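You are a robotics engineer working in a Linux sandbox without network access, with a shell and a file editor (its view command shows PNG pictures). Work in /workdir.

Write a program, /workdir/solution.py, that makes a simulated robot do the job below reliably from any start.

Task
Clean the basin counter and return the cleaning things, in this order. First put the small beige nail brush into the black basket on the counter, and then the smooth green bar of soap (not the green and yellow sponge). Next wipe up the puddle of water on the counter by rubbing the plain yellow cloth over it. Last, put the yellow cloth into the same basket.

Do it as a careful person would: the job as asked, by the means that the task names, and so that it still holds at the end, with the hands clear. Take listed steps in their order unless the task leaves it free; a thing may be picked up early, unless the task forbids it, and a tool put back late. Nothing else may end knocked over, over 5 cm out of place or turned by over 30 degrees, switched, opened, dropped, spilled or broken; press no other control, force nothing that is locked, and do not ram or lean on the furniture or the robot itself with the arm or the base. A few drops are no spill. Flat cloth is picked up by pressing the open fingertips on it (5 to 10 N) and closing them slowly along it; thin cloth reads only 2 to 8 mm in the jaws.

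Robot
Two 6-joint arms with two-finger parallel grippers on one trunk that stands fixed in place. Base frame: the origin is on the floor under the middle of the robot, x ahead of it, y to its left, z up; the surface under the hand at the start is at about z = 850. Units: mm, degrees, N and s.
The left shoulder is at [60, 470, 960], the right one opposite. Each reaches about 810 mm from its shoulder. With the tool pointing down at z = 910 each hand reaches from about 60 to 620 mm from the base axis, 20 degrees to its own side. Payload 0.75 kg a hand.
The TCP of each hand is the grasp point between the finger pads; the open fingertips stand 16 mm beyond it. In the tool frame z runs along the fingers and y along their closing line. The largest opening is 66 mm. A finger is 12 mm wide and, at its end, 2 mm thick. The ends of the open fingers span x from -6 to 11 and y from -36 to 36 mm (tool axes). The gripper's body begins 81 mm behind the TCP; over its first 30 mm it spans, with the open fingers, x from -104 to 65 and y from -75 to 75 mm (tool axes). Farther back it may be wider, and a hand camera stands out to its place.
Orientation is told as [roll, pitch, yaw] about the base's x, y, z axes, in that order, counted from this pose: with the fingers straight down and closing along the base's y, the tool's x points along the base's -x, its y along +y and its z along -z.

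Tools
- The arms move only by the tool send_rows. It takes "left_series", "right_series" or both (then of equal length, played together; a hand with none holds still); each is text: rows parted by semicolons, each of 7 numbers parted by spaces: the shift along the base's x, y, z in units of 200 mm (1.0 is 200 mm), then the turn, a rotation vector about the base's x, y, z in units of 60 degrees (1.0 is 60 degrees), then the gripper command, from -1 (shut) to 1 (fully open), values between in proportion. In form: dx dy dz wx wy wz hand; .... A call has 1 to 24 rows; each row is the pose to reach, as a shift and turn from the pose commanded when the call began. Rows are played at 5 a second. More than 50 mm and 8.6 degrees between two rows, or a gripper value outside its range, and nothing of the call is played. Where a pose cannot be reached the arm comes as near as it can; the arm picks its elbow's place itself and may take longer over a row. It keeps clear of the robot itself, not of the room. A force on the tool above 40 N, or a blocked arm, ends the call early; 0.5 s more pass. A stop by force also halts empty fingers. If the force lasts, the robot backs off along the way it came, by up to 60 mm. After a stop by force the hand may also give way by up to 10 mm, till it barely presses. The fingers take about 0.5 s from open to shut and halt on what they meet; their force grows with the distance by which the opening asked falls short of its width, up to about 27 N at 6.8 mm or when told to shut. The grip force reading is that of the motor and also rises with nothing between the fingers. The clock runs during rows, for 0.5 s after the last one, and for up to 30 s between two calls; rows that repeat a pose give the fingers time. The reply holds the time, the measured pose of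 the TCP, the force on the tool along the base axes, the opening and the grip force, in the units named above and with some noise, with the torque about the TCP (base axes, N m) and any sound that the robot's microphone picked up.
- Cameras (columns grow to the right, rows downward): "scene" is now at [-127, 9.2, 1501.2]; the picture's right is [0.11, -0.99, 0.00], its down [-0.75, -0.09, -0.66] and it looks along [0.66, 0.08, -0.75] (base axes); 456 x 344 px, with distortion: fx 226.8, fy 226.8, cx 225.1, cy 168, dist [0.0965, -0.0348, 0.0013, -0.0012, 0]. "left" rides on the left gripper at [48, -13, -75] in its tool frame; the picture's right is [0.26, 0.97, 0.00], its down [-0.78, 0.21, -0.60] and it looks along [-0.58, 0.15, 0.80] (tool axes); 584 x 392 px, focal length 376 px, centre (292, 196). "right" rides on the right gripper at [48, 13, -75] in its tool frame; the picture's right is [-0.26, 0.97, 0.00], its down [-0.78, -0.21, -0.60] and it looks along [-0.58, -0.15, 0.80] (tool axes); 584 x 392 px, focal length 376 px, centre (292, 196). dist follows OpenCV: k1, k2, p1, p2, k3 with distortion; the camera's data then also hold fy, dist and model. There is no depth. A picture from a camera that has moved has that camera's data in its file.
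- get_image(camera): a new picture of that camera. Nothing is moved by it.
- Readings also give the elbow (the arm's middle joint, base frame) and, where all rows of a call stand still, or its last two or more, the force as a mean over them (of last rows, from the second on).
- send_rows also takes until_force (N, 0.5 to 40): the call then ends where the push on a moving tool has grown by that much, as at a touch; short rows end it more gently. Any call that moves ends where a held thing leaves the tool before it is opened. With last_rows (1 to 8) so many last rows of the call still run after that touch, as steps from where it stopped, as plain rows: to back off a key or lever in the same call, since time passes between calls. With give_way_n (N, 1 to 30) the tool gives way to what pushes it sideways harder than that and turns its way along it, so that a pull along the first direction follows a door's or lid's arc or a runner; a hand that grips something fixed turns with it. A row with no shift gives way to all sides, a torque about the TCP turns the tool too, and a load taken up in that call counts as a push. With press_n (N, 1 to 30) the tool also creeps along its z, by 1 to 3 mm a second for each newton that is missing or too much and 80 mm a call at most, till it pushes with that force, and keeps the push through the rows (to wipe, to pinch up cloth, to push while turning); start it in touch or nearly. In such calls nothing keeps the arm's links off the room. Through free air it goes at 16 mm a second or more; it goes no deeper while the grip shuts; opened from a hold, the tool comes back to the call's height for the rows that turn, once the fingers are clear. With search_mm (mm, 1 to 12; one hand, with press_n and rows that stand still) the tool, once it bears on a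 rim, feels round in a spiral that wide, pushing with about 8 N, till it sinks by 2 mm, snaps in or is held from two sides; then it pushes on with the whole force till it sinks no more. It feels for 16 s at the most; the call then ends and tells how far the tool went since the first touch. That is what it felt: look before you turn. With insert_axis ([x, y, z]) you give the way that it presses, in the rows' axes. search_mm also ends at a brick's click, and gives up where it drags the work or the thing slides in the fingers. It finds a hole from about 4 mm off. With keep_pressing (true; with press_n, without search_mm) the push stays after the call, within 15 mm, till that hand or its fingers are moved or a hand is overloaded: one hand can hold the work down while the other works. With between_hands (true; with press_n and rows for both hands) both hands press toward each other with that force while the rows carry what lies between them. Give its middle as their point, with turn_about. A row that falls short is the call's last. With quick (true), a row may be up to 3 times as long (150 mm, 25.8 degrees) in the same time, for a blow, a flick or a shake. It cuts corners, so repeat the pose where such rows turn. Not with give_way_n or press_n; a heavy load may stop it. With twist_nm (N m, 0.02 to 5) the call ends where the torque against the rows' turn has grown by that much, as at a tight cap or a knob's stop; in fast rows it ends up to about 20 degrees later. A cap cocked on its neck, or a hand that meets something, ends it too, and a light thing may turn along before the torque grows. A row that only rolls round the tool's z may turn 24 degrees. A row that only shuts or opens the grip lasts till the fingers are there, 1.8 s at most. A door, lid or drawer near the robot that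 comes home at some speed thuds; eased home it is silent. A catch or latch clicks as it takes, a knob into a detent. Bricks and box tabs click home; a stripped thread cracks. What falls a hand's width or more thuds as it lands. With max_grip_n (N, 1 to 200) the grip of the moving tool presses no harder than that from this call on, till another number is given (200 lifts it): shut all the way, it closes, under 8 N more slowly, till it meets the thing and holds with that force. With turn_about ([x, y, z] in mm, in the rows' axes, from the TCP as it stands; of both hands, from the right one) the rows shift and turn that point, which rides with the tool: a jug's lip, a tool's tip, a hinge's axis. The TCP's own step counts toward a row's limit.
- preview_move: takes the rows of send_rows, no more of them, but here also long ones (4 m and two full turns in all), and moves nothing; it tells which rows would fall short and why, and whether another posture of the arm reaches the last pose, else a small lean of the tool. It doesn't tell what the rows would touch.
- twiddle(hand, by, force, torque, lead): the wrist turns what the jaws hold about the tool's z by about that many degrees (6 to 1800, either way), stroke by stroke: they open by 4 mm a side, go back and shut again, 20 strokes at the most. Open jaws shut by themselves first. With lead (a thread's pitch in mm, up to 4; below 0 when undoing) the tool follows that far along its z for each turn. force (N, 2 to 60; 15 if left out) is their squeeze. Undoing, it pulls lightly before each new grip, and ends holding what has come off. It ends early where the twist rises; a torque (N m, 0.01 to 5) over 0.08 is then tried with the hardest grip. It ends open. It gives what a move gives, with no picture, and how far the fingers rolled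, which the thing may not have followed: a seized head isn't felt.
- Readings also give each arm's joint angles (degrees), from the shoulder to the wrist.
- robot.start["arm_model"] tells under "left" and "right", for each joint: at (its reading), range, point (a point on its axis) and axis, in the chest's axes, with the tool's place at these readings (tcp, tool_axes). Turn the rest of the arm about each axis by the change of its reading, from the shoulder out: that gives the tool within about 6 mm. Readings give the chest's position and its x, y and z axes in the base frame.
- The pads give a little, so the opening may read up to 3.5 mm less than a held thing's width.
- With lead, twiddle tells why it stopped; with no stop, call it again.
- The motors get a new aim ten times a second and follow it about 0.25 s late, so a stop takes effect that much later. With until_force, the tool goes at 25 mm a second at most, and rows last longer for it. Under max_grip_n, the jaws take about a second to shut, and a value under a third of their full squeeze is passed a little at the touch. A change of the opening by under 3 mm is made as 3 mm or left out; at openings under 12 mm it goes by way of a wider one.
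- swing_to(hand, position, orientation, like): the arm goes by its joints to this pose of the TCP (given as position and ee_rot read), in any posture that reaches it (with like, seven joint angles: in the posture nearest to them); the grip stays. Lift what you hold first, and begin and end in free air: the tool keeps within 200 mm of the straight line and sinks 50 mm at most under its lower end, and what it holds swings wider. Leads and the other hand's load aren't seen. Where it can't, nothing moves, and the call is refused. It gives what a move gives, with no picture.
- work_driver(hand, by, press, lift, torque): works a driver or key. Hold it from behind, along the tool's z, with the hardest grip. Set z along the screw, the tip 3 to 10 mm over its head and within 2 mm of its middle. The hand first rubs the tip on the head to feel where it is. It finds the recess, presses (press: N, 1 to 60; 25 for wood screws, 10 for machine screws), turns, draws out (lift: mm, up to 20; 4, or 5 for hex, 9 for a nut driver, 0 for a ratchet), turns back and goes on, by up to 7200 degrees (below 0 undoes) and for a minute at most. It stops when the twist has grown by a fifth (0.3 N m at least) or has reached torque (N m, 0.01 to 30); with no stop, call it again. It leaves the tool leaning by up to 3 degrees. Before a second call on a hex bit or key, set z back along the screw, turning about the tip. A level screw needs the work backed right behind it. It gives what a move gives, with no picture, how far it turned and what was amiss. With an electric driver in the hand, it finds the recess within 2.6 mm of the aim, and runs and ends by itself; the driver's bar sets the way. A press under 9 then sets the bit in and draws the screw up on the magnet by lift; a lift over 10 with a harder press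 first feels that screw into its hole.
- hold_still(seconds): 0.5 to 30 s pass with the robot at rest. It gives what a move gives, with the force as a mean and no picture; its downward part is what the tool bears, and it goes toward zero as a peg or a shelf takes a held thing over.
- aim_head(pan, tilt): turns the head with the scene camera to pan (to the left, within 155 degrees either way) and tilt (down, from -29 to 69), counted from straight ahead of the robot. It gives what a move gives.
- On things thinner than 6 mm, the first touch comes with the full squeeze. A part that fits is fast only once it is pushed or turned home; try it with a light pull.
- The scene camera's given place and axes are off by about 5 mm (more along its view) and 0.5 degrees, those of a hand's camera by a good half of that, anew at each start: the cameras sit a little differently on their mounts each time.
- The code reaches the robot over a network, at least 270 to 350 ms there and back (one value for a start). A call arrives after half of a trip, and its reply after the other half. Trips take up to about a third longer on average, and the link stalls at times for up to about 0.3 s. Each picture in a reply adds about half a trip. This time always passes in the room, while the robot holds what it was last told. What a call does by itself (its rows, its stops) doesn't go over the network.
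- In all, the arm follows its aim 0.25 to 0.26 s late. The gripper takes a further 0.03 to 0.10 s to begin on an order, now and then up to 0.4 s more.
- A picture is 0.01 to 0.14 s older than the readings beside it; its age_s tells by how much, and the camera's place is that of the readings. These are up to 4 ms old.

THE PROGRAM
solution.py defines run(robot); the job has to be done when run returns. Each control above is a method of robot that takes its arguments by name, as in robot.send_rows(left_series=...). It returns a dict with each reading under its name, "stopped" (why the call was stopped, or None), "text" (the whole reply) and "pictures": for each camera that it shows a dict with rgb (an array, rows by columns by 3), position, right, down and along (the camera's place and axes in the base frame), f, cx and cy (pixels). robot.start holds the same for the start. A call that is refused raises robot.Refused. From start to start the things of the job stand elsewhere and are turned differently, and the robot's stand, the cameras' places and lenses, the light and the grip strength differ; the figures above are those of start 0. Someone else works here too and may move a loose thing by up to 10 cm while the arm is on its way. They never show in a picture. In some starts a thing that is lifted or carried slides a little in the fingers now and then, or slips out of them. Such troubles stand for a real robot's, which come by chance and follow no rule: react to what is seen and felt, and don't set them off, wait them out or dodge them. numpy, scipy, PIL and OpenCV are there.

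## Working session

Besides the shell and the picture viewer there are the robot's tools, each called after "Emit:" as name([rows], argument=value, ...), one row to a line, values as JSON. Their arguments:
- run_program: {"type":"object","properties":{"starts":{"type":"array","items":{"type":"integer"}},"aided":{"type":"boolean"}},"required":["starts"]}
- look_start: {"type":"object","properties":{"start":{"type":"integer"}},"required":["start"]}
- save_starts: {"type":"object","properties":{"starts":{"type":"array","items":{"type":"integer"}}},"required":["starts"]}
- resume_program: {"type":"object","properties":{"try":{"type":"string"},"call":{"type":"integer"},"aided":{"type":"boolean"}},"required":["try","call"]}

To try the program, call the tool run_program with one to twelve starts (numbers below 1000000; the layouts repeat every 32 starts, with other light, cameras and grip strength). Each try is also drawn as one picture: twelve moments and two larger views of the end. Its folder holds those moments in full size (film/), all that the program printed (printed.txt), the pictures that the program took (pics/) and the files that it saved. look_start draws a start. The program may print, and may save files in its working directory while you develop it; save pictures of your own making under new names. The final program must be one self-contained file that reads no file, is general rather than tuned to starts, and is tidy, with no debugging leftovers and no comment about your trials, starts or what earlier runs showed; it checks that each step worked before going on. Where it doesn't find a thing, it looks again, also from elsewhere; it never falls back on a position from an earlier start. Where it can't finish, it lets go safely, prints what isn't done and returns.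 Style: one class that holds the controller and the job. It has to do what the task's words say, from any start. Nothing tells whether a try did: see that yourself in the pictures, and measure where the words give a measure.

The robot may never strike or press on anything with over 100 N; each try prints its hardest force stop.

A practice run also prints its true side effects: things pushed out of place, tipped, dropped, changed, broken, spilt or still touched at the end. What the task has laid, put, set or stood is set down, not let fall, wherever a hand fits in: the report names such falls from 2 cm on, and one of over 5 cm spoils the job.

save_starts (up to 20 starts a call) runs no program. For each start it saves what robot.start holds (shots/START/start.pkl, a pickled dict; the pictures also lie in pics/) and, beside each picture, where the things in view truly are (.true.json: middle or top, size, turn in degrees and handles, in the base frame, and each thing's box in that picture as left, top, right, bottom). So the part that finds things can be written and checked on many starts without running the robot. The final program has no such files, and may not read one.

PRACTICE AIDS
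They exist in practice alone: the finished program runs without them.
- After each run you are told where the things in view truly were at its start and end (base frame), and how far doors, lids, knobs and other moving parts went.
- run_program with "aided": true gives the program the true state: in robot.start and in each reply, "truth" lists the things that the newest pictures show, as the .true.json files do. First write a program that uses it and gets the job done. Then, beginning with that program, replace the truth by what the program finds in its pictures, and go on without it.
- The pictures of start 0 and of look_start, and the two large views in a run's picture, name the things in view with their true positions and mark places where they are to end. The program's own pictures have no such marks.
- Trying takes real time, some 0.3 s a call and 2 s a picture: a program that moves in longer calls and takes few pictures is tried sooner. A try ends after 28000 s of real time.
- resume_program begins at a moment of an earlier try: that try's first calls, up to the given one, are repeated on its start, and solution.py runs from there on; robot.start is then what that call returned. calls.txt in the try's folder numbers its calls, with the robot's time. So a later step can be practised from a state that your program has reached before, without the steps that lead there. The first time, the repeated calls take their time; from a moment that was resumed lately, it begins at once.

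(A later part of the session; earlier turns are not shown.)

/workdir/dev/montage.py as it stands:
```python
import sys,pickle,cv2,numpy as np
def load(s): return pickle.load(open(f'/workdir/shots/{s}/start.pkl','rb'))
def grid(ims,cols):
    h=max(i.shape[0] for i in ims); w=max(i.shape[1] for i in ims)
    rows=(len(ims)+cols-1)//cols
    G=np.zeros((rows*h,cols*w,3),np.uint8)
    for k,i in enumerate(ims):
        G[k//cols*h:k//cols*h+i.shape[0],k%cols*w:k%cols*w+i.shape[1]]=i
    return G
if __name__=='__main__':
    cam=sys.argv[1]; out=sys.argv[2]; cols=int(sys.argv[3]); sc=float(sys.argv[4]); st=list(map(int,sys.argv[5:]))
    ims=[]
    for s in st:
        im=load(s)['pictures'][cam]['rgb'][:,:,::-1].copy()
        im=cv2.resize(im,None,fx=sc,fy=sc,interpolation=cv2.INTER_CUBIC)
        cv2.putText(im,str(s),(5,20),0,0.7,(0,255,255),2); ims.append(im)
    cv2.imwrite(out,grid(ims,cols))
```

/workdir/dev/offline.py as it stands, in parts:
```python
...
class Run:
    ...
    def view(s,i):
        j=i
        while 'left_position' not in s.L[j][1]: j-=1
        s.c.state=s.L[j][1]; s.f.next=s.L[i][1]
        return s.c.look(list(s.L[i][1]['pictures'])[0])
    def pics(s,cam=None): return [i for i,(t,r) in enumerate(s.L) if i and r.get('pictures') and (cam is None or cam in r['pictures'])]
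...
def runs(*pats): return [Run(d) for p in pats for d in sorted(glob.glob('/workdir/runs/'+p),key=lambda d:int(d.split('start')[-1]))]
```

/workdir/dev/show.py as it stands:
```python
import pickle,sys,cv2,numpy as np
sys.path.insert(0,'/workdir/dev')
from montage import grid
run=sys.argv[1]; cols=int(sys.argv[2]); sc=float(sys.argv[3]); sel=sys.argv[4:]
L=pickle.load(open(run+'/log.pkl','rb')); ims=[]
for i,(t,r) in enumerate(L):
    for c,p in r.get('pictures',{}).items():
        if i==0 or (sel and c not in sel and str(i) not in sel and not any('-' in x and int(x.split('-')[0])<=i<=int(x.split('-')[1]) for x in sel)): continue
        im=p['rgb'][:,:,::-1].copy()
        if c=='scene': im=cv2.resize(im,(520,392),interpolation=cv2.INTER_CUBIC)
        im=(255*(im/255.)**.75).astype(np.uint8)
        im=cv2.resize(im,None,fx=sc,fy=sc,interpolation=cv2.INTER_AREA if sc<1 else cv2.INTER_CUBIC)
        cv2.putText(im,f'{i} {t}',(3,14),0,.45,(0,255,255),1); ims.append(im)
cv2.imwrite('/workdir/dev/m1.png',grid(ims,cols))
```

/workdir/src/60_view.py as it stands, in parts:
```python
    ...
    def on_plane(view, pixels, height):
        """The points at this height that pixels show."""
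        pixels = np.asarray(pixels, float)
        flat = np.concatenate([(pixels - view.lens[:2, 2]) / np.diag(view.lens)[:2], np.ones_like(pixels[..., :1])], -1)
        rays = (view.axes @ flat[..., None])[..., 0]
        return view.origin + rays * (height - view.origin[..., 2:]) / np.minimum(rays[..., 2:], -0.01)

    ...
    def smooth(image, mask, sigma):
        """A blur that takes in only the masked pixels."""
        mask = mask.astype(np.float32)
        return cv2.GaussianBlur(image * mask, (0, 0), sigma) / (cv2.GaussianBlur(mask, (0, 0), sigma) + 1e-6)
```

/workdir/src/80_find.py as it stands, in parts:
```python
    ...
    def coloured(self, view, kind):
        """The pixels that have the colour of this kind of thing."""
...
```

Emit:
run_program(starts=[2,8,10,11,12,13,14,15,16,17], aided=true)

```text
start 2: the program ran to its end; ended at 351 s after 158 calls; force stops 0; side effects: none; picture: runs/016_start2/film.png
truly, at the start (base frame, mm): nail brush middle [397.0, 395.0, 867.0], turned -96.0 degrees; cleaning basket top [396.0, 630.0, 854.0], turned -168.0 degrees; bar of soap middle [526.0, 235.0, 865.0], turned -90.0 degrees; yellow duster middle [367.0, 267.0, 865.0], its own corners [[311.0, 262.0, 851.0], [378.0, 271.0, 851.0], [495.0, 247.0, 852.0], [341.0, 362.0, 851.0]], 41% lying open; cleaning basket middle [396.0, 630.0, 923.0], turned -168.0 degrees; sponge middle [530.0, 370.0, 866.0]
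truly, at the end (base frame, mm): nail brush middle [335.0, 630.0, 871.0], turned 12.0 degrees; cleaning basket top [396.0, 630.0, 854.0], turned -168.0 degrees; bar of soap middle [422.0, 588.0, 869.0], turned 102.0 degrees; yellow duster middle [397.0, 638.0, 882.0], its own corners [[382.0, 595.0, 857.0], [415.0, 650.0, 858.0], [410.0, 630.0, 855.0], [293.0, 636.0, 889.0]], 25% lying open; cleaning basket middle [396.0, 630.0, 923.0], turned -168.0 degrees; checked cloth middle [530.0, 646.0, 871.0], its own corners [[482.0, 536.0, 867.0], [451.0, 741.0, 855.0], [490.0, 730.0, 859.0], [508.0, 533.0, 905.0]], 44% lying open; sponge middle [530.0, 370.0, 866.0]
truly, parts that move: glass spray trigger turns from 0 (shut) to 20 (open) degrees: -0 at the start, -0 to -0 on the way, -0 at the end; top left drawer slides from 0 (shut) to 420 (open) mm: 0 at the start, 0 to 0 on the way, 0 at the end; fan switch turns from 8 (shut) to -8 (open) degrees: 8 at the start, 8 to 8 on the way, 8 at the end; mirror light switch turns from 8 (shut) to -8 (open) degrees: -8 at the start, -8 to -8 on the way, -8 at the end; left cupboard door turns from 0 (shut) to 100 (open) degrees: 0 at the start, 0 to 0 on the way, 0 at the end
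All done.

start 8: the program ran to its end; ended at 329 s after 155 calls; force stops 0; side effects: none; picture: runs/016_start8/film.png
truly, at the start (base frame, mm): nail brush middle [326.0, 441.0, 867.0], turned 158.0 degrees; cleaning basket top [445.0, 672.0, 854.0], turned 6.0 degrees; bar of soap middle [582.0, 230.0, 865.0], turned -11.0 degrees; yellow duster middle [367.0, 268.0, 865.0], its own corners [[311.0, 261.0, 851.0], [378.0, 270.0, 851.0], [495.0, 247.0, 852.0], [342.0, 368.0, 852.0]], 42% lying open; cleaning basket middle [445.0, 672.0, 923.0], turned 6.0 degrees; checked cloth middle [310.0, 671.0, 871.0], its own corners [[370.0, 774.0, 867.0], [379.0, 567.0, 855.0], [341.0, 584.0, 858.0], [344.0, 780.0, 904.0]], 44% lying open; sponge middle [530.0, 370.0, 866.0]
truly, at the end (base frame, mm): nail brush middle [498.0, 656.0, 871.0], turned -82.0 degrees; cleaning basket top [445.0, 672.0, 854.0], turned 6.0 degrees; bar of soap middle [418.0, 667.0, 869.0], turned 97.0 degrees; yellow duster middle [422.0, 660.0, 884.0], its own corners [[387.0, 605.0, 855.0], [407.0, 667.0, 884.0], [468.0, 653.0, 855.0], [403.0, 717.0, 855.0]], 23% lying open; cleaning basket middle [445.0, 672.0, 923.0], turned 6.0 degrees; checked cloth middle [310.0, 670.0, 871.0], its own corners [[370.0, 774.0, 867.0], [379.0, 567.0, 855.0], [341.0, 584.0, 858.0], [344.0, 779.0, 903.0]], 44% lying open; sponge middle [530.0, 370.0, 866.0]
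truly, parts that move: glass spray trigger turns from 0 (shut) to 20 (open) degrees: -0 at the start, -0 to -0 on the way, -0 at the end; top left drawer slides from 0 (shut) to 420 (open) mm: 0 at the start, 0 to 0 on the way, 0 at the end; washer water valve turns from 0 (shut) to 90 (open) degrees: -0 at the start, -0 to -0 on the way, -0 at the end; fan switch turns from 8 (shut) to -8 (open) degrees: 8 at the start, 8 to 8 on the way, 8 at the end; mirror light switch turns from 8 (shut) to -8 (open) degrees: -8 at the start, -8 to -8 on the way, -8 at the end; room light switch turns from 8 (shut) to -8 (open) degrees: -8 at the start, -8 to -8 on the way, -8 at the end; basin tap turns from 0 (shut) to 90 (open) degrees: 0 at the start, 0 to 0 on the way, 0 at the end; left cupboard door turns from 0 (shut) to 100 (open) degrees: 0 at the start, 0 to 0 on the way, 0 at the end
All done.

start 10: the program ran to its end; ended at 328 s after 151 calls; force stops 0; side effects: none; picture: runs/016_start10/film.png
truly, at the start (base frame, mm): nail brush middle [286.0, 375.0, 867.0], turned 18.0 degrees; bar of soap middle [578.0, 245.0, 865.0], turned -147.0 degrees; yellow duster middle [416.0, 269.0, 865.0], its own corners [[361.0, 262.0, 851.0], [428.0, 270.0, 851.0], [535.0, 243.0, 866.0], [391.0, 370.0, 851.0]], 43% lying open; cleaning basket middle [432.0, 657.0, 923.0], turned -148.0 degrees
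truly, at the end (base frame, mm): nail brush middle [387.0, 611.0, 871.0], turned 29.0 degrees; bar of soap middle [402.0, 703.0, 869.0], turned -59.0 degrees; yellow duster middle [435.0, 647.0, 878.0], its own corners [[389.0, 616.0, 890.0], [435.0, 671.0, 859.0], [478.0, 694.0, 855.0], [372.0, 650.0, 855.0]], 24% lying open; cleaning basket middle [432.0, 657.0, 923.0], turned -148.0 degrees; checked cloth middle [552.0, 718.0, 871.0], its own corners [[545.0, 598.0, 867.0], [445.0, 780.0, 855.0], [487.0, 781.0, 858.0], [570.0, 605.0, 904.0]], 44% lying open
truly, parts that move: top left drawer slides from 0 (shut) to 420 (open) mm: 0 at the start, 0 to 0 on the way, 0 at the end; fan switch turns from 8 (shut) to -8 (open) degrees: 8 at the start, 8 to 8 on the way, 8 at the end; left cupboard door turns from 0 (shut) to 100 (open) degrees: 0 at the start, 0 to 0 on the way, 0 at the end
All done.

start 11: the program ran to its end; ended at 340 s after 155 calls; force stops 0; side effects: none; picture: runs/016_start11/film.png
truly, at the start (base frame, mm): nail brush middle [268.0, 398.0, 867.0], turned -94.0 degrees; cleaning basket top [349.0, 631.0, 854.0], turned -176.0 degrees; bar of soap middle [578.0, 279.0, 865.0], turned 5.0 degrees; yellow duster middle [367.0, 268.0, 865.0], its own corners [[311.0, 261.0, 851.0], [378.0, 270.0, 851.0], [495.0, 247.0, 852.0], [342.0, 368.0, 852.0]], 42% lying open; cleaning basket middle [349.0, 631.0, 923.0], turned -176.0 degrees; sponge middle [530.0, 370.0, 866.0]; checked cloth middle [484.0, 626.0, 871.0], its own corners [[420.0, 525.0, 867.0], [420.0, 732.0, 855.0], [458.0, 715.0, 858.0], [445.0, 518.0, 904.0]], 44% lying open
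truly, at the end (base frame, mm): nail brush middle [298.0, 614.0, 871.0], turned 94.0 degrees; cleaning basket top [349.0, 631.0, 854.0], turned -176.0 degrees; bar of soap middle [361.0, 685.0, 869.0], turned 93.0 degrees; yellow duster middle [352.0, 630.0, 883.0], its own corners [[313.0, 617.0, 855.0], [391.0, 636.0, 855.0], [335.0, 634.0, 859.0], [269.0, 662.0, 876.0]], 18% lying open; cleaning basket middle [349.0, 631.0, 923.0], turned -176.0 degrees; checked cloth middle [484.0, 626.0, 871.0], its own corners [[420.0, 525.0, 867.0], [420.0, 732.0, 855.0], [458.0, 715.0, 858.0], [445.0, 518.0, 904.0]], 44% lying open
truly, parts that move: top left drawer slides from 0 (shut) to 420 (open) mm: 0 at the start, 0 to 0 on the way, 0 at the end; fan switch turns from 8 (shut) to -8 (open) degrees: 8 at the start, 8 to 8 on the way, 8 at the end; mirror light switch turns from 8 (shut) to -8 (open) degrees: -8 at the start, -8 to -8 on the way, -8 at the end; room light switch turns from 8 (shut) to -8 (open) degrees: -8 at the start, -8 to -8 on the way, -8 at the end; left cupboard door turns from 0 (shut) to 100 (open) degrees: 0 at the start, 0 to 0 on the way, 0 at the end
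All done.

start 12: the program ran to its end; ended at 336 s after 157 calls; force stops 0; side effects: none; picture: runs/016_start12/film.png
truly, at the start (base frame, mm): nail brush middle [389.0, 397.0, 867.0], turned 175.0 degrees; bar of soap middle [622.0, 198.0, 865.0], turned -47.0 degrees; yellow duster middle [417.0, 218.0, 865.0], its own corners [[361.0, 211.0, 851.0], [428.0, 220.0, 851.0], [545.0, 197.0, 852.0], [392.0, 318.0, 852.0]], 42% lying open; cleaning basket middle [494.0, 624.0, 923.0], turned 176.0 degrees
truly, at the end (base frame, mm): nail brush middle [444.0, 602.0, 871.0], turned -94.0 degrees; cleaning basket top [494.0, 624.0, 854.0], turned 176.0 degrees; bar of soap middle [524.0, 596.0, 869.0], turned 84.0 degrees; yellow duster middle [477.0, 627.0, 896.0], its own corners [[411.0, 580.0, 869.0], [480.0, 628.0, 871.0], [495.0, 585.0, 875.0], [465.0, 651.0, 887.0]], 19% lying open; cleaning basket middle [494.0, 624.0, 923.0], turned 176.0 degrees; checked cloth middle [627.0, 602.0, 871.0], its own corners [[550.0, 510.0, 867.0], [578.0, 715.0, 855.0], [613.0, 694.0, 859.0], [575.0, 500.0, 904.0]], 44% lying open
truly, parts that move: top left drawer slides from 0 (shut) to 420 (open) mm: 0 at the start, 0 to 0 on the way, 0 at the end; fan switch turns from 8 (shut) to -8 (open) degrees: 8 at the start, 8 to 8 on the way, 8 at the end; mirror light switch turns from 8 (shut) to -8 (open) degrees: -8 at the start, -8 to -8 on the way, -8 at the end; room light switch turns from 8 (shut) to -8 (open) degrees: -8 at the start, -8 to -8 on the way, -8 at the end; washer water valve turns from 0 (shut) to 90 (open) degrees: -0 at the start, -0 to -0 on the way, -0 at the end; left cupboard door turns from 0 (shut) to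 100 (open) degrees: 0 at the start, 0 to 0 on the way, 0 at the end
All done.

start 13: the program ran to its end; ended at 720 s after 305 calls; force stops 0; side effects: none; picture: runs/016_start13/film.png
truly, at the start (base frame, mm): nail brush middle [510.0, 392.0, 867.0], turned -22.0 degrees; bar of soap middle [683.0, 208.0, 865.0], turned 16.0 degrees; yellow duster middle [467.0, 218.0, 865.0], its own corners [[411.0, 211.0, 851.0], [478.0, 220.0, 851.0], [595.0, 197.0, 852.0], [442.0, 318.0, 852.0]], 42% lying open; cleaning basket middle [453.0, 596.0, 923.0], turned 172.0 degrees
truly, at the end (base frame, mm): nail brush middle [402.0, 572.0, 871.0], turned 84.0 degrees; bar of soap middle [486.0, 619.0, 869.0], turned 82.0 degrees; yellow duster middle [434.0, 239.0, 868.0], its own corners [[395.0, 220.0, 855.0], [428.0, 252.0, 851.0], [464.0, 196.0, 851.0], [382.0, 263.0, 851.0]], 14% lying open; cleaning basket middle [453.0, 596.0, 923.0], turned 172.0 degrees; sponge middle [630.0, 320.0, 866.0]; checked cloth middle [584.0, 564.0, 870.0], its own corners [[500.0, 478.0, 868.0], [543.0, 681.0, 855.0], [578.0, 657.0, 858.0], [524.0, 466.0, 905.0]], 44% lying open
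truly, parts that move: top left drawer slides from 0 (shut) to 420 (open) mm: 0 at the start, 0 to 0 on the way, 0 at the end; fan switch turns from 8 (shut) to -8 (open) degrees: 8 at the start, 8 to 8 on the way, 8 at the end; mirror light switch turns from 8 (shut) to -8 (open) degrees: -8 at the start, -8 to -8 on the way, -8 at the end; room light switch turns from 8 (shut) to -8 (open) degrees: -8 at the start, -8 to -8 on the way, -8 at the end; left cupboard door turns from 0 (shut) to 100 (open) degrees: 0 at the start, 0 to 0 on the way, 0 at the end
Mishap: the left hand cannot reach [419. -13. 868.].
Mishap: the left hand cannot reach [419. -13. 871.].
Mishap: the left hand cannot reach [419. -13. 874.].
Mishap: the left hand cannot reach [419. -13. 871.].
Mishap: the left hand cannot reach [419. -13. 870.].
Not done: wipe up the puddle; put the cloth into the basket.

start 14: the program ran to its end; ended at 505 s after 234 calls; force stops 0; side effects: none; picture: runs/016_start14/film.png
truly, at the start (base frame, mm): nail brush middle [465.0, 429.0, 867.0], turned 95.0 degrees; bar of soap middle [597.0, 243.0, 865.0], turned -129.0 degrees; yellow duster middle [417.0, 268.0, 865.0], its own corners [[361.0, 261.0, 851.0], [428.0, 270.0, 851.0], [545.0, 247.0, 852.0], [392.0, 368.0, 852.0]], 42% lying open; cleaning basket middle [465.0, 713.0, 923.0], turned 173.0 degrees; sponge middle [580.0, 370.0, 866.0]
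truly, at the end (base frame, mm): nail brush middle [399.0, 696.0, 871.0], turned -85.0 degrees; bar of soap middle [476.0, 771.0, 869.0], turned 173.0 degrees; yellow duster middle [454.0, 708.0, 881.0], its own corners [[395.0, 683.0, 889.0], [426.0, 739.0, 855.0], [472.0, 665.0, 855.0], [462.0, 782.0, 885.0]], 24% lying open; cleaning basket middle [465.0, 713.0, 923.0], turned 173.0 degrees; checked cloth middle [596.0, 683.0, 871.0], its own corners [[515.0, 596.0, 867.0], [554.0, 799.0, 855.0], [588.0, 776.0, 859.0], [538.0, 585.0, 904.0]], 44% lying open
truly, parts that move: top left drawer slides from 0 (shut) to 420 (open) mm: 0 at the start, 0 to 0 on the way, 0 at the end; fan switch turns from 8 (shut) to -8 (open) degrees: 8 at the start, 8 to 8 on the way, 8 at the end; mirror light switch turns from 8 (shut) to -8 (open) degrees: -8 at the start, -8 to -8 on the way, -8 at the end; washer start button slides from 0 (shut) to 2 (open) mm: -0 at the start, -0 to -0 on the way, -0 at the end; washer water valve turns from 0 (shut) to 90 (open) degrees: -0 at the start, -0 to -0 on the way, -0 at the end; left cupboard door turns from 0 (shut) to 100 (open) degrees: 0 at the start, 0 to 0 on the way, 0 at the end
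Mishap: a move was stopped (stopped in row 7 (left hand): the held thing left the tool; the commanded pose is now the measured one).
Mishap: a move was stopped (stopped in row 8 (left hand): the held thing left the tool; the commanded pose is now the measured one).
All done.

start 15: the program ran to its end; ended at 382 s after 179 calls; force stops 0; side effects: none; picture: runs/016_start15/film.png
truly, at the start (base frame, mm): nail brush middle [239.0, 493.0, 867.0], turned 160.0 degrees; cleaning basket top [443.0, 671.0, 854.0], turned 89.0 degrees; bar of soap middle [634.0, 359.0, 865.0], turned 96.0 degrees; yellow duster middle [367.0, 318.0, 865.0], its own corners [[311.0, 311.0, 851.0], [378.0, 320.0, 851.0], [495.0, 297.0, 852.0], [342.0, 418.0, 852.0]], 42% lying open; cleaning basket middle [443.0, 671.0, 923.0], turned 89.0 degrees; checked cloth middle [427.0, 537.0, 870.0], its own corners [[332.0, 610.0, 865.0], [538.0, 591.0, 855.0], [518.0, 557.0, 858.0], [323.0, 585.0, 904.0]], 45% lying open; sponge middle [530.0, 420.0, 866.0]
truly, at the end (base frame, mm): nail brush middle [443.0, 722.0, 871.0], turned 173.0 degrees; bar of soap middle [417.0, 644.0, 869.0], turned 176.0 degrees; yellow duster middle [441.0, 658.0, 884.0], its own corners [[392.0, 610.0, 863.0], [462.0, 670.0, 855.0], [452.0, 685.0, 855.0], [398.0, 728.0, 891.0]], 22% lying open; cleaning basket middle [443.0, 671.0, 923.0], turned 89.0 degrees; checked cloth middle [427.0, 537.0, 870.0], its own corners [[332.0, 610.0, 865.0], [538.0, 591.0, 855.0], [518.0, 557.0, 858.0], [323.0, 585.0, 904.0]], 45% lying open; sponge middle [515.0, 423.0, 866.0]
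truly, parts that move: glass spray trigger turns from 0 (shut) to 20 (open) degrees: -0 at the start, -0 to -0 on the way, -0 at the end; top left drawer slides from 0 (shut) to 420 (open) mm: 0 at the start, 0 to 0 on the way, 0 at the end; fan switch turns from 8 (shut) to -8 (open) degrees: 8 at the start, 8 to 8 on the way, 8 at the end; mirror light switch turns from 8 (shut) to -8 (open) degrees: -8 at the start, -8 to -8 on the way, -8 at the end; room light switch turns from 8 (shut) to -8 (open) degrees: -8 at the start, -8 to -8 on the way, -8 at the end; left cupboard door turns from 0 (shut) to 100 (open) degrees: 0 at the start, 0 to 0 on the way, 0 at the end
Mishap: a move was stopped (stopped in row 10 (left hand): the held thing left the tool; the commanded pose is now the measured one).
All done.

start 16: the program ran to its end; ended at 336 s after 154 calls; force stops 0; side effects: none; picture: runs/016_start16/film.png
truly, at the start (base frame, mm): nail brush middle [420.0, 554.0, 867.0], turned -104.0 degrees; bar of soap middle [672.0, 289.0, 865.0], turned -172.0 degrees; yellow duster middle [417.0, 318.0, 865.0], its own corners [[361.0, 311.0, 851.0], [428.0, 320.0, 851.0], [545.0, 297.0, 852.0], [392.0, 418.0, 852.0]], 42% lying open; cleaning basket middle [490.0, 763.0, 923.0], turned -176.0 degrees
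truly, at the end (base frame, mm): nail brush middle [441.0, 787.0, 871.0], turned -86.0 degrees; bar of soap middle [523.0, 763.0, 869.0], turned -89.0 degrees; yellow duster middle [482.0, 746.0, 885.0], its own corners [[443.0, 708.0, 855.0], [470.0, 774.0, 855.0], [542.0, 773.0, 881.0], [426.0, 787.0, 890.0]], 20% lying open; cleaning basket middle [490.0, 763.0, 923.0], turned -176.0 degrees; checked cloth middle [625.0, 758.0, 871.0], its own corners [[561.0, 657.0, 867.0], [561.0, 864.0, 855.0], [599.0, 848.0, 859.0], [586.0, 650.0, 904.0]], 43% lying open; sponge middle [580.0, 420.0, 866.0]
truly, parts that move: top left drawer slides from 0 (shut) to 420 (open) mm: 0 at the start, 0 to 0 on the way, 0 at the end; fan switch turns from 8 (shut) to -8 (open) degrees: 8 at the start, 8 to 8 on the way, 8 at the end; mirror light switch turns from 8 (shut) to -8 (open) degrees: -8 at the start, -8 to -8 on the way, -8 at the end; room light switch turns from 8 (shut) to -8 (open) degrees: -8 at the start, -8 to -8 on the way, -8 at the end; basin tap turns from 0 (shut) to 90 (open) degrees: 0 at the start, 0 to 0 on the way, 0 at the end; washer water valve turns from 0 (shut) to 90 (open) degrees: -0 at the start, -0 to -0 on the way, -0 at the end; left cupboard door turns from 0 (shut) to 100 (open) degrees: 0 at the start, 0 to 0 on the way, 0 at the end
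All done.

start 17: the program ran to its end; ended at 342 s after 158 calls; force stops 0; side effects: none; picture: runs/016_start17/film.png
truly, at the start (base frame, mm): nail brush middle [260.0, 349.0, 867.0], turned 37.0 degrees; cleaning basket top [400.0, 619.0, 854.0], turned 164.0 degrees; bar of soap middle [576.0, 193.0, 865.0], turned 79.0 degrees; yellow duster middle [367.0, 218.0, 865.0], its own corners [[311.0, 211.0, 851.0], [378.0, 220.0, 851.0], [495.0, 197.0, 852.0], [342.0, 318.0, 852.0]], 42% lying open; cleaning basket middle [400.0, 619.0, 923.0], turned 164.0 degrees; sponge middle [530.0, 320.0, 866.0]
truly, at the end (base frame, mm): nail brush middle [344.0, 610.0, 871.0], turned 74.0 degrees; bar of soap middle [400.0, 599.0, 869.0], turned -106.0 degrees; yellow duster middle [407.0, 612.0, 884.0], its own corners [[371.0, 601.0, 872.0], [433.0, 641.0, 855.0], [427.0, 605.0, 855.0], [349.0, 667.0, 866.0]], 22% lying open; cleaning basket middle [400.0, 619.0, 923.0], turned 164.0 degrees; checked cloth middle [525.0, 569.0, 871.0], its own corners [[431.0, 495.0, 870.0], [501.0, 690.0, 855.0], [531.0, 662.0, 857.0], [452.0, 480.0, 905.0]], 44% lying open
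truly, parts that move: top left drawer slides from 0 (shut) to 420 (open) mm: 0 at the start, 0 to 0 on the way, 0 at the end; fan switch turns from 8 (shut) to -8 (open) degrees: 8 at the start, 8 to 8 on the way, 8 at the end; mirror light switch turns from 8 (shut) to -8 (open) degrees: -8 at the start, -8 to -8 on the way, -8 at the end; room light switch turns from 8 (shut) to -8 (open) degrees: -8 at the start, -8 to -8 on the way, -8 at the end; left cupboard door turns from 0 (shut) to 100 (open) degrees: 0 at the start, 0 to 0 on the way, 0 at the end
All done.
```

```bash
cd /workdir && for n in 14 15; do echo start $n; grep -E 'MISHAP|measure|chosen|set_jaws|cloth|water|left the' runs/016_start$n/moves.txt | sed 's/^ *//; s/left_//g; s/ q3.*//; s/  */ /g; s/(stopped in.*//' | cut -c1-115 | head -38; done; python dev/show.py runs/016_start15 4 .65 55-100
```

```text
start 14
# 28 measure brush [467.1 423.7 850. 94.4] 1.0 289
# 28 chosen [467.1 423.7 873. ] [ 0. 0. -86.] room [82.] reach 502.0 cost 3.1
# 34 measure brush [467.2 425. 850. 95.1] 1.0 489
40 set_jaws<pick l 69.8 [464.8, 430.0, 869.7] [-1.2, 1.5, -87.6] F [7.9, -0.2, 9.0] w 32.8 30.3
# 42 chosen [416.3 690. 877. ] [ 0. 0. 83.] room [24.] reach 509.0 cost -10.5
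57 set_jaws<set_in_basket l 108.6 [409.7, 692.0, 874.4] [2.3, 0.0, 80.5] F [-3.5, -3.1, 2.3] w 65.8 0.2
# 65 measure soap [597.8 237.1 850. 50.7] 1.0 245
# 65 chosen [594.7 236.8 877.1] [-10. -10. 51.] room [200.] reach 579.0 cost 8.4
# 70 measure soap [598.3 236.5 850. 50.5] 1.0 436
76 set_jaws<pick l 147.3 [594.3, 242.9, 874.3] [-7.9, -11.4, 49.1] F [-1.9, 0.8, 3.3] w 54.6 28.1
77 go<back_out l 149.9 [572.9, 242.7, 942.5] [-5.3, -11.3, 49.1] F [10.7, -4.4, 4.2] w 0.0 23.2
# 77 MISHAP a move was stopped 
78 set_jaws<let_go l 152.8 [572.6, 243.0, 942.4] [-5.2, -11.3, 49.1] F [-5.6, 3.5, -2.4] w 66.1 0.1
# 82 measure soap [585.3 240.4 850. 51. ] 0.95 252
# 82 chosen [583.1 240.9 876.4] [-10. -5. 51.] room [200.] reach 576.0 cost 7.0
# 89 measure soap [585.7 239.5 850. 51.3] 1.0 441
95 set_jaws<pick l 187.9 [581.3, 247.4, 872.4] [-7.7, -6.3, 49.4] F [-9.5, 4.3, 1.9] w 54.6 28.5
# 97 chosen [489.9 716.4 883.5] [ 0. -10. -7.] room [28.] reach 530.0 cost 2.7
102 go<set_in_basket l 206.2 [469.6, 719.2, 976.1] [2.3, -9.5, -8.8] F [8.1, 5.3, 3.7] w 0.0 23.8
# 102 MISHAP a move was stopped 
103 set_jaws<let_go l 208.8 [468.9, 719.1, 976.0] [2.2, -9.3, -8.8] F [-1.8, -0.6, -0.6] w 66.1 0.0
# 110 measure soap [483.5 717. 854. -7.8] 0.48 258
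# 110 chosen [483.5 717. 873.5] [ 0. 0. -8.] room [27.] reach 570.0 cost 0.2
# 116 measure soap [502.3 723. 854. -8.7] 0.46 513
# 119 measure soap [485.9 728. 854. -9.3] 0.38 251
# 119 chosen [485.8 727.4 876.6] [ 5. 0. -9.] room [22.] reach 558.0 cost 1.2
# 125 measure soap [502.2 723. 854. -8.8] 0.48 496
# 129 measure soap [486.5 727.8 854. 168.8] 0.36 250
# 129 chosen [486.4 727.2 876.6] [ 5. 0. -11.] room [22.] reach 557.0 cost 1.3
# 135 measure soap [502.6 722.4 854. 171.2] 0.49 496
# 139 measure soap [492.4 726.6 854. -8.8] 0.44 248
# 139 chosen [492.3 725.9 876.6] [ 5. 0. -9.] room [23.] reach 562.0 cost 1.2
# 145 measure soap [501.4 723.1 854. -9. ] 0.54 474
151 set_jaws<pick l 304.2 [494.4, 725.1, 873.7] [5.3, 2.5, -10.2] F [-9.3, -5.1, 1.2] w 24.9 29.6
# 153 chosen [489.9 716.4 876.6] [ 0. 0. -7.] room [25.] reach 574.0 cost 3.1
166 set_jaws<set_in_basket l 334.9 [483.7, 720.9, 874.7] [0.7, 2.3, -8.8] F [1.1, 0.8, 4.5] w 66.1 0.0
# 180 chosen [424.2 279. 870. ] [0. 0. 0.] room [200.] reach 503.0 cost 4.2
# 186 cloth under 0.9685064935064935
start 15
# 28 measure brush [239.1 496.8 850. 160.7] 1.0 238
# 28 chosen [239.1 496.8 873. ] [ -0. -5. -19.] room [24.] reach 327.0 cost 0.3
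# 33 measure brush [237.7 496.7 850. 161.2] 1.0 481
39 set_jaws<pick l 64.6 [240.0, 491.1, 873.2] [-1.5, -5.7, -20.1] F [2.2, 0.4, 4.7] w 33.7 33.1
# 40 chosen [440.4 727.2 881.1] [ 0. -10. -0.] room [25.] reach 499.0 cost -11.9
50 set_jaws<set_in_basket l 90.8 [444.1, 721.5, 882.8] [-1.2, -10.9, -1.5] F [-3.7, -2.7, -0.4] w 65.6 0.2
# 58 measure soap [635.4 367.1 850. 96.5] 1.0 264
# 58 chosen [633. 369. 877.1] [ 10. -10. -83.] room [87.] reach 577.0 cost 7.8
# 64 measure soap [635. 367.2 850. 96.3] 1.0 436
70 set_jaws<pick l 129.7 [630.2, 361.0, 873.1] [9.1, -11.5, -85.1] F [7.8, -0.3, 6.5] w 52.8 32.0
71 go<back_out l 133.1 [603.5, 381.9, 1003.5] [6.6, -11.1, -85.7] F [3.2, -0.6, 1.3] w 0.0 23.0
# 71 MISHAP a move was stopped 
72 set_jaws<let_go l 135.2 [603.5, 381.9, 1003.7] [6.6, -11.1, -85.7] F [-11.5, 1.2, -4.8] w 66.0 0.0
# 86 measure soap [606.7 379.9 850. -87.6] 1.0 264
# 86 chosen [604.9 379.8 875.5] [ 10. 0. -88.] room [78.] reach 566.0 cost 7.0
# 92 measure soap [605.9 380. 850. -87.3] 1.0 458
98 set_jaws<pick l 184.9 [600.7, 373.5, 872.2] [8.7, -1.9, -88.9] F [-13.0, 2.2, 1.4] w 53.0 32.3
# 100 chosen [415.5 654.1 879.7] [ 0. 0. -1.] room [24.] reach 494.0 cost 0.0
112 set_jaws<set_in_basket l 217.1 [419.1, 647.1, 882.9] [-2.0, -0.8, -1.6] F [-1.2, -1.2, -0.2] w 63.8 0.1
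# 127 chosen [377.2 337.4 870. ] [ 0. 0. -45.] room [72.] reach 450.0 cost 4.4
# 133 cloth under 0.9784415584415584
140 pinch_cloth<wipe l 278.8 [376.3, 331.7, 870.7] [-1.2, -1.2, -46.0] F [1.0, 1.2, 12.7] w 6.4 12.2
# 143 cloth in hand 3.1 0.6626023391812865 303 131
# 163 water 0 1.0
# 163 chosen [440. 677.1 908.2] [ 0. -10. -1.] room [28.] reach 540.0 cost 2.1
174 set_jaws<set_in_basket l 372.7 [444.5, 671.5, 909.4] [-1.4, -11.0, -2.0] F [-1.0, -0.6, -0.1] w 65.8 0.1
```

View /workdir/dev/m1.png

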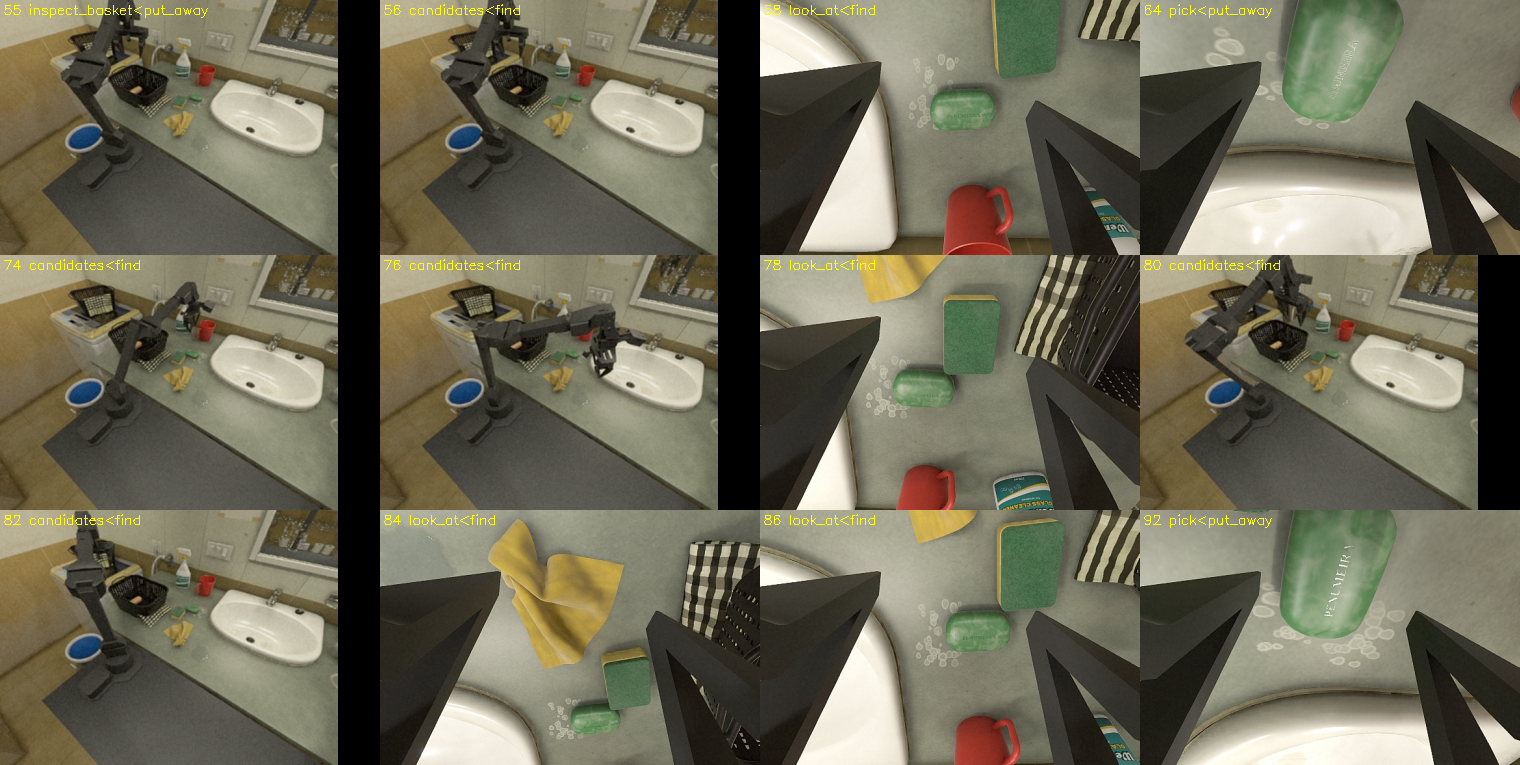

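```bash
cd /workdir && cat > dev/t11.py <<'E'
import sys; sys.path.insert(0,'/workdir/dev')
from offline import *
np.set_printoptions(suppress=True,precision=2,linewidth=170)
for r in runs('015_*','016_*'):
    c=r.c; out={}
    for i in r.pics():
        tag=r.L[i][0]
        if i>75 or not tag.startswith(('look_at<find','pick','candidates')): continue
        v=r.view(i); m=c.coloured(v,'soap'); far=v.camera=='scene'
        f=c.smooth(v.blue-v.red,m,1.2 if far else 4); g=c.smooth(v.light,m,1.2 if far else 4)
        n,lab,st,mid=cv2.connectedComponentsWithStats(m.astype(np.uint8))
        for k in range(1,n):
            if st[k,4]<(25 if far else 900): continue
            p=c.on_plane(v,mid[k],872)
            for name,t in (('soap',r.T['bar of soap']['centre']),('sponge',np.add(r.T['yellow duster']['centre'],[163,102,0]))):
                if np.hypot(*(p[:2]-t[:2]))<42: out.setdefault((far,name),[]).append(np.c_[f[lab==k],g[lab==k]])
    s=f'{r.n:3d}'
    for key in [(0,'soap'),(0,'sponge'),(1,'soap'),(1,'sponge')]:
        if key in out:
            a=np.concatenate(out[key]); s+=' | '+str(np.percentile(a[:,0],[50,97] if key[1]=='soap' else [3,50]))+(str(np.percentile(a[:,1],[3,50] if key[1]=='soap' else [50,97])) if not key[0] else '')
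        else: s+=' | -'
    print(s)
E
python dev/t11.py
```

```text
  1 | [0.06 0.1 ][-0.58 -0.08] | [0.08 0.16][-0.45 -0.07] | [0.02 0.06] | [-0.14  0.08]
  2 | [0.05 0.1 ][-0.72 -0.12] | [-0.    0.14][-0.37 -0.15] | [0.01 0.06] | [-0.09  0.08]
  3 | [0.08 0.11][-0.73 -0.11] | [0.07 0.17][-0.44 -0.05] | [0.03 0.08] | [-0.17  0.08]
  4 | [0.05 0.1 ][-0.61 -0.09] | [0.08 0.15][-0.39 -0.03] | [0.02 0.07] | [-0.08  0.07]
  5 | [0.05 0.09][-0.84 -0.06] | [0.08 0.15][-0.49 -0.02] | [0.01 0.07] | [-0.05  0.08]
  6 | [0.07 0.11][-0.39  0.12] | [0.04 0.14][-0.37 -0.08] | [0.04 0.08] | [-0.1  0.1]
  7 | [0.07 0.1 ][-0.89 -0.16] | [0.07 0.17][-0.43 -0.1 ] | [0.03 0.07] | [-0.09  0.09]
  9 | [0.04 0.07][-0.72 -0.04] | [0.04 0.12][-0.11  0.16] | [0.03 0.07] | [-0.15  0.07]
  2 | [0.07 0.1 ][-0.7 -0.2] | [0.04 0.15][-0.47 -0.16] | [0.02 0.06] | [-0.09  0.08]
  8 | [0.06 0.09][-0.45  0.05] | [0.1  0.16][-0.44 -0.06] | [0.02 0.08] | [-0.13  0.09]
 10 | [0.07 0.11][-0.39  0.04] | [0.06 0.13][-0.29 -0.03] | [0.04 0.07] | [-0.05  0.08]
 11 | [0.06 0.1 ][-0.42  0.03] | [0.06 0.14][-0.38 -0.03] | [0.02 0.07] | [-0.19  0.08]
 12 | [0.06 0.1 ][-0.75 -0.06] | [0.05 0.15][-0.41  0.19] | [0.03 0.08] | [-0.09  0.08]
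 13 | [0.05 0.1 ][-0.77 -0.03] | [0.05 0.14][-0.16  0.02] | [0.03 0.08] | [-0.06  0.08]
 14 | [0.06 0.1 ][-0.88 -0.06] | [0.08 0.14][-0.3  -0.04] | [0.03 0.06] | [-0.08  0.08]
 15 | [0.07 0.12][-0.57 -0.04] | [0.04 0.18][-0.28  0.18] | [0.01 0.06] | [-0.11  0.06]
 16 | [0.06 0.09][-0.59 -0.02] | [0.11 0.17][-0.5  -0.46] | [0.02 0.07] | [-0.12  0.08]
 17 | [0.07 0.11][-0.63 -0.05] | [0.09 0.17][-0.41  0.06] | [0.04 0.09] | [-0.05  0.09]
```

```bash
cd /workdir && sed -e 's|f=c.smooth(v.blue-v.red,m,1.2 if far else 4); g=c.smooth(v.light,m,1.2 if far else 4)|S=lambda a: c.smooth(a,m,1.2 if far else 4); g=S(v.red); f=S(np.exp(v.blue)-np.exp(v.red))/(S(1-np.exp(v.red))+1e-6)|' dev/t11.py > dev/t12.py && python dev/t12.py
```

```text
  1 | [0.15 0.36][-0.46 -0.33] | [0.2  0.35][-0.42 -0.26] | [0.06 0.21] | [-0.4   0.28]
  2 | [0.13 0.43][-0.42 -0.32] | [-0.01  0.38][-0.34 -0.29] | [0.04 0.2 ] | [-0.35  0.26]
  3 | [0.23 0.68][-0.42 -0.29] | [0.17 0.33][-0.44 -0.25] | [0.1  0.28] | [-0.47  0.3 ]
  4 | [0.18 0.37][-0.44 -0.28] | [0.21 0.34][-0.4  -0.24] | [0.08 0.24] | [-0.32  0.31]
  5 | [0.14 0.27][-0.48 -0.32] | [0.21 0.34][-0.4  -0.25] | [0.03 0.23] | [-0.18  0.36]
  6 | [0.21 0.52][-0.46 -0.29] | [0.08 0.33][-0.39 -0.27] | [0.13 0.28] | [-0.34  0.33]
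  7 | [0.18 0.36][-0.46 -0.35] | [0.16 0.35][-0.43 -0.22] | [0.12 0.23] | [-0.38  0.36]
  9 | [0.14 0.32][-0.41 -0.27] | [0.09 0.38][-0.29 -0.21] | [0.1  0.21] | [-0.54  0.27]
  2 | [0.2  0.62][-0.49 -0.29] | [0.1  0.35][-0.39 -0.29] | [0.07 0.19] | [-0.3   0.29]
  8 | [0.18 0.54][-0.48 -0.29] | [0.23 0.34][-0.42 -0.27] | [0.07 0.22] | [-0.36  0.32]
 10 | [0.19 0.4 ][-0.47 -0.31] | [0.14 0.34][-0.32 -0.2 ] | [0.13 0.26] | [-0.2   0.34]
 11 | [0.17 0.44][-0.49 -0.32] | [0.16 0.33][-0.39 -0.26] | [0.07 0.18] | [-0.55  0.3 ]
 12 | [0.18 0.45][-0.49 -0.3 ] | [0.13 0.36][-0.37 -0.19] | [0.1 0.3] | [-0.33  0.33]
 13 | [0.15 0.39][-0.49 -0.33] | [0.11 0.4 ][-0.32 -0.21] | [0.09 0.23] | [-0.22  0.32]
 14 | [0.17 0.43][-0.47 -0.32] | [0.18 0.37][-0.36 -0.21] | [0.09 0.23] | [-0.23  0.3 ]
 15 | [0.22 0.56][-0.43 -0.27] | [0.09 0.36][-0.45 -0.23] | [0.04 0.15] | [-0.41  0.19]
 16 | [0.16 0.41][-0.44 -0.31] | [0.27 0.35][-0.42 -0.33] | [0.06 0.23] | [-0.42  0.29]
 17 | [0.25 0.6 ][-0.41 -0.28] | [0.24 0.36][-0.42 -0.23] | [0.13 0.33] | [-0.18  0.34]
```

```bash
cd /workdir && sed -n '100,106p' runs/016_start14/calls.txt | cut -c1-100; printf 'def run(robot):\n    robot.send_rows(left_series="0 0 0.2 0 0 0 1;0 0 0.4 0 0 0 1")\n    robot.hold_still(seconds=2)\n' > solution.py
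```

```text
100 202.8 s send_rows
101 203.2 s get_image
102 206.2 s send_rows
103 208.8 s send_rows
104 211.2 s send_rows
105 212.8 s send_rows
106 213.2 s get_image
```

Emit:
resume_program(try="016_start14", call=103, aided=true)

```text
start 14: the program ran to its end; ended at 213 s after 2 calls; force stops 0; side effects: soap tipped; soap was dropped, not set down; bar of soap was let fall 11 cm into its place; picture: runs/017_start14/film.png
truly, at the start (base frame, mm): nail brush middle [465.0, 429.0, 867.0], turned 95.0 degrees; bar of soap middle [597.0, 243.0, 865.0], turned -129.0 degrees; yellow duster middle [417.0, 268.0, 865.0], its own corners [[361.0, 261.0, 851.0], [428.0, 270.0, 851.0], [545.0, 247.0, 852.0], [392.0, 368.0, 852.0]], 42% lying open; cleaning basket middle [465.0, 713.0, 923.0], turned 173.0 degrees; sponge middle [580.0, 370.0, 866.0]
truly, at the end (base frame, mm): nail brush middle [399.0, 696.0, 871.0], turned -85.0 degrees; bar of soap middle [477.0, 720.0, 882.0], turned 171.0 degrees; yellow duster middle [417.0, 268.0, 865.0], its own corners [[361.0, 261.0, 851.0], [428.0, 270.0, 851.0], [545.0, 247.0, 852.0], [392.0, 368.0, 852.0]], 42% lying open; cleaning basket middle [465.0, 713.0, 923.0], turned 173.0 degrees; checked cloth middle [596.0, 683.0, 871.0], its own corners [[515.0, 596.0, 867.0], [554.0, 799.0, 855.0], [588.0, 776.0, 859.0], [538.0, 585.0, 904.0]], 44% lying open; sponge middle [580.0, 370.0, 866.0]; top left drawer middle [474.0, 553.0, 666.0], slid to 0.0 (shut 0.0, open 420.0)
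truly, parts that move: top left drawer slides from 0 (shut) to 420 (open) mm: 0 at the start, 0 to 0 on the way, 0 at the end; fan switch turns from 8 (shut) to -8 (open) degrees: 8 at the start, 8 to 8 on the way, 8 at the end; mirror light switch turns from 8 (shut) to -8 (open) degrees: -8 at the start, -8 to -8 on the way, -8 at the end
```

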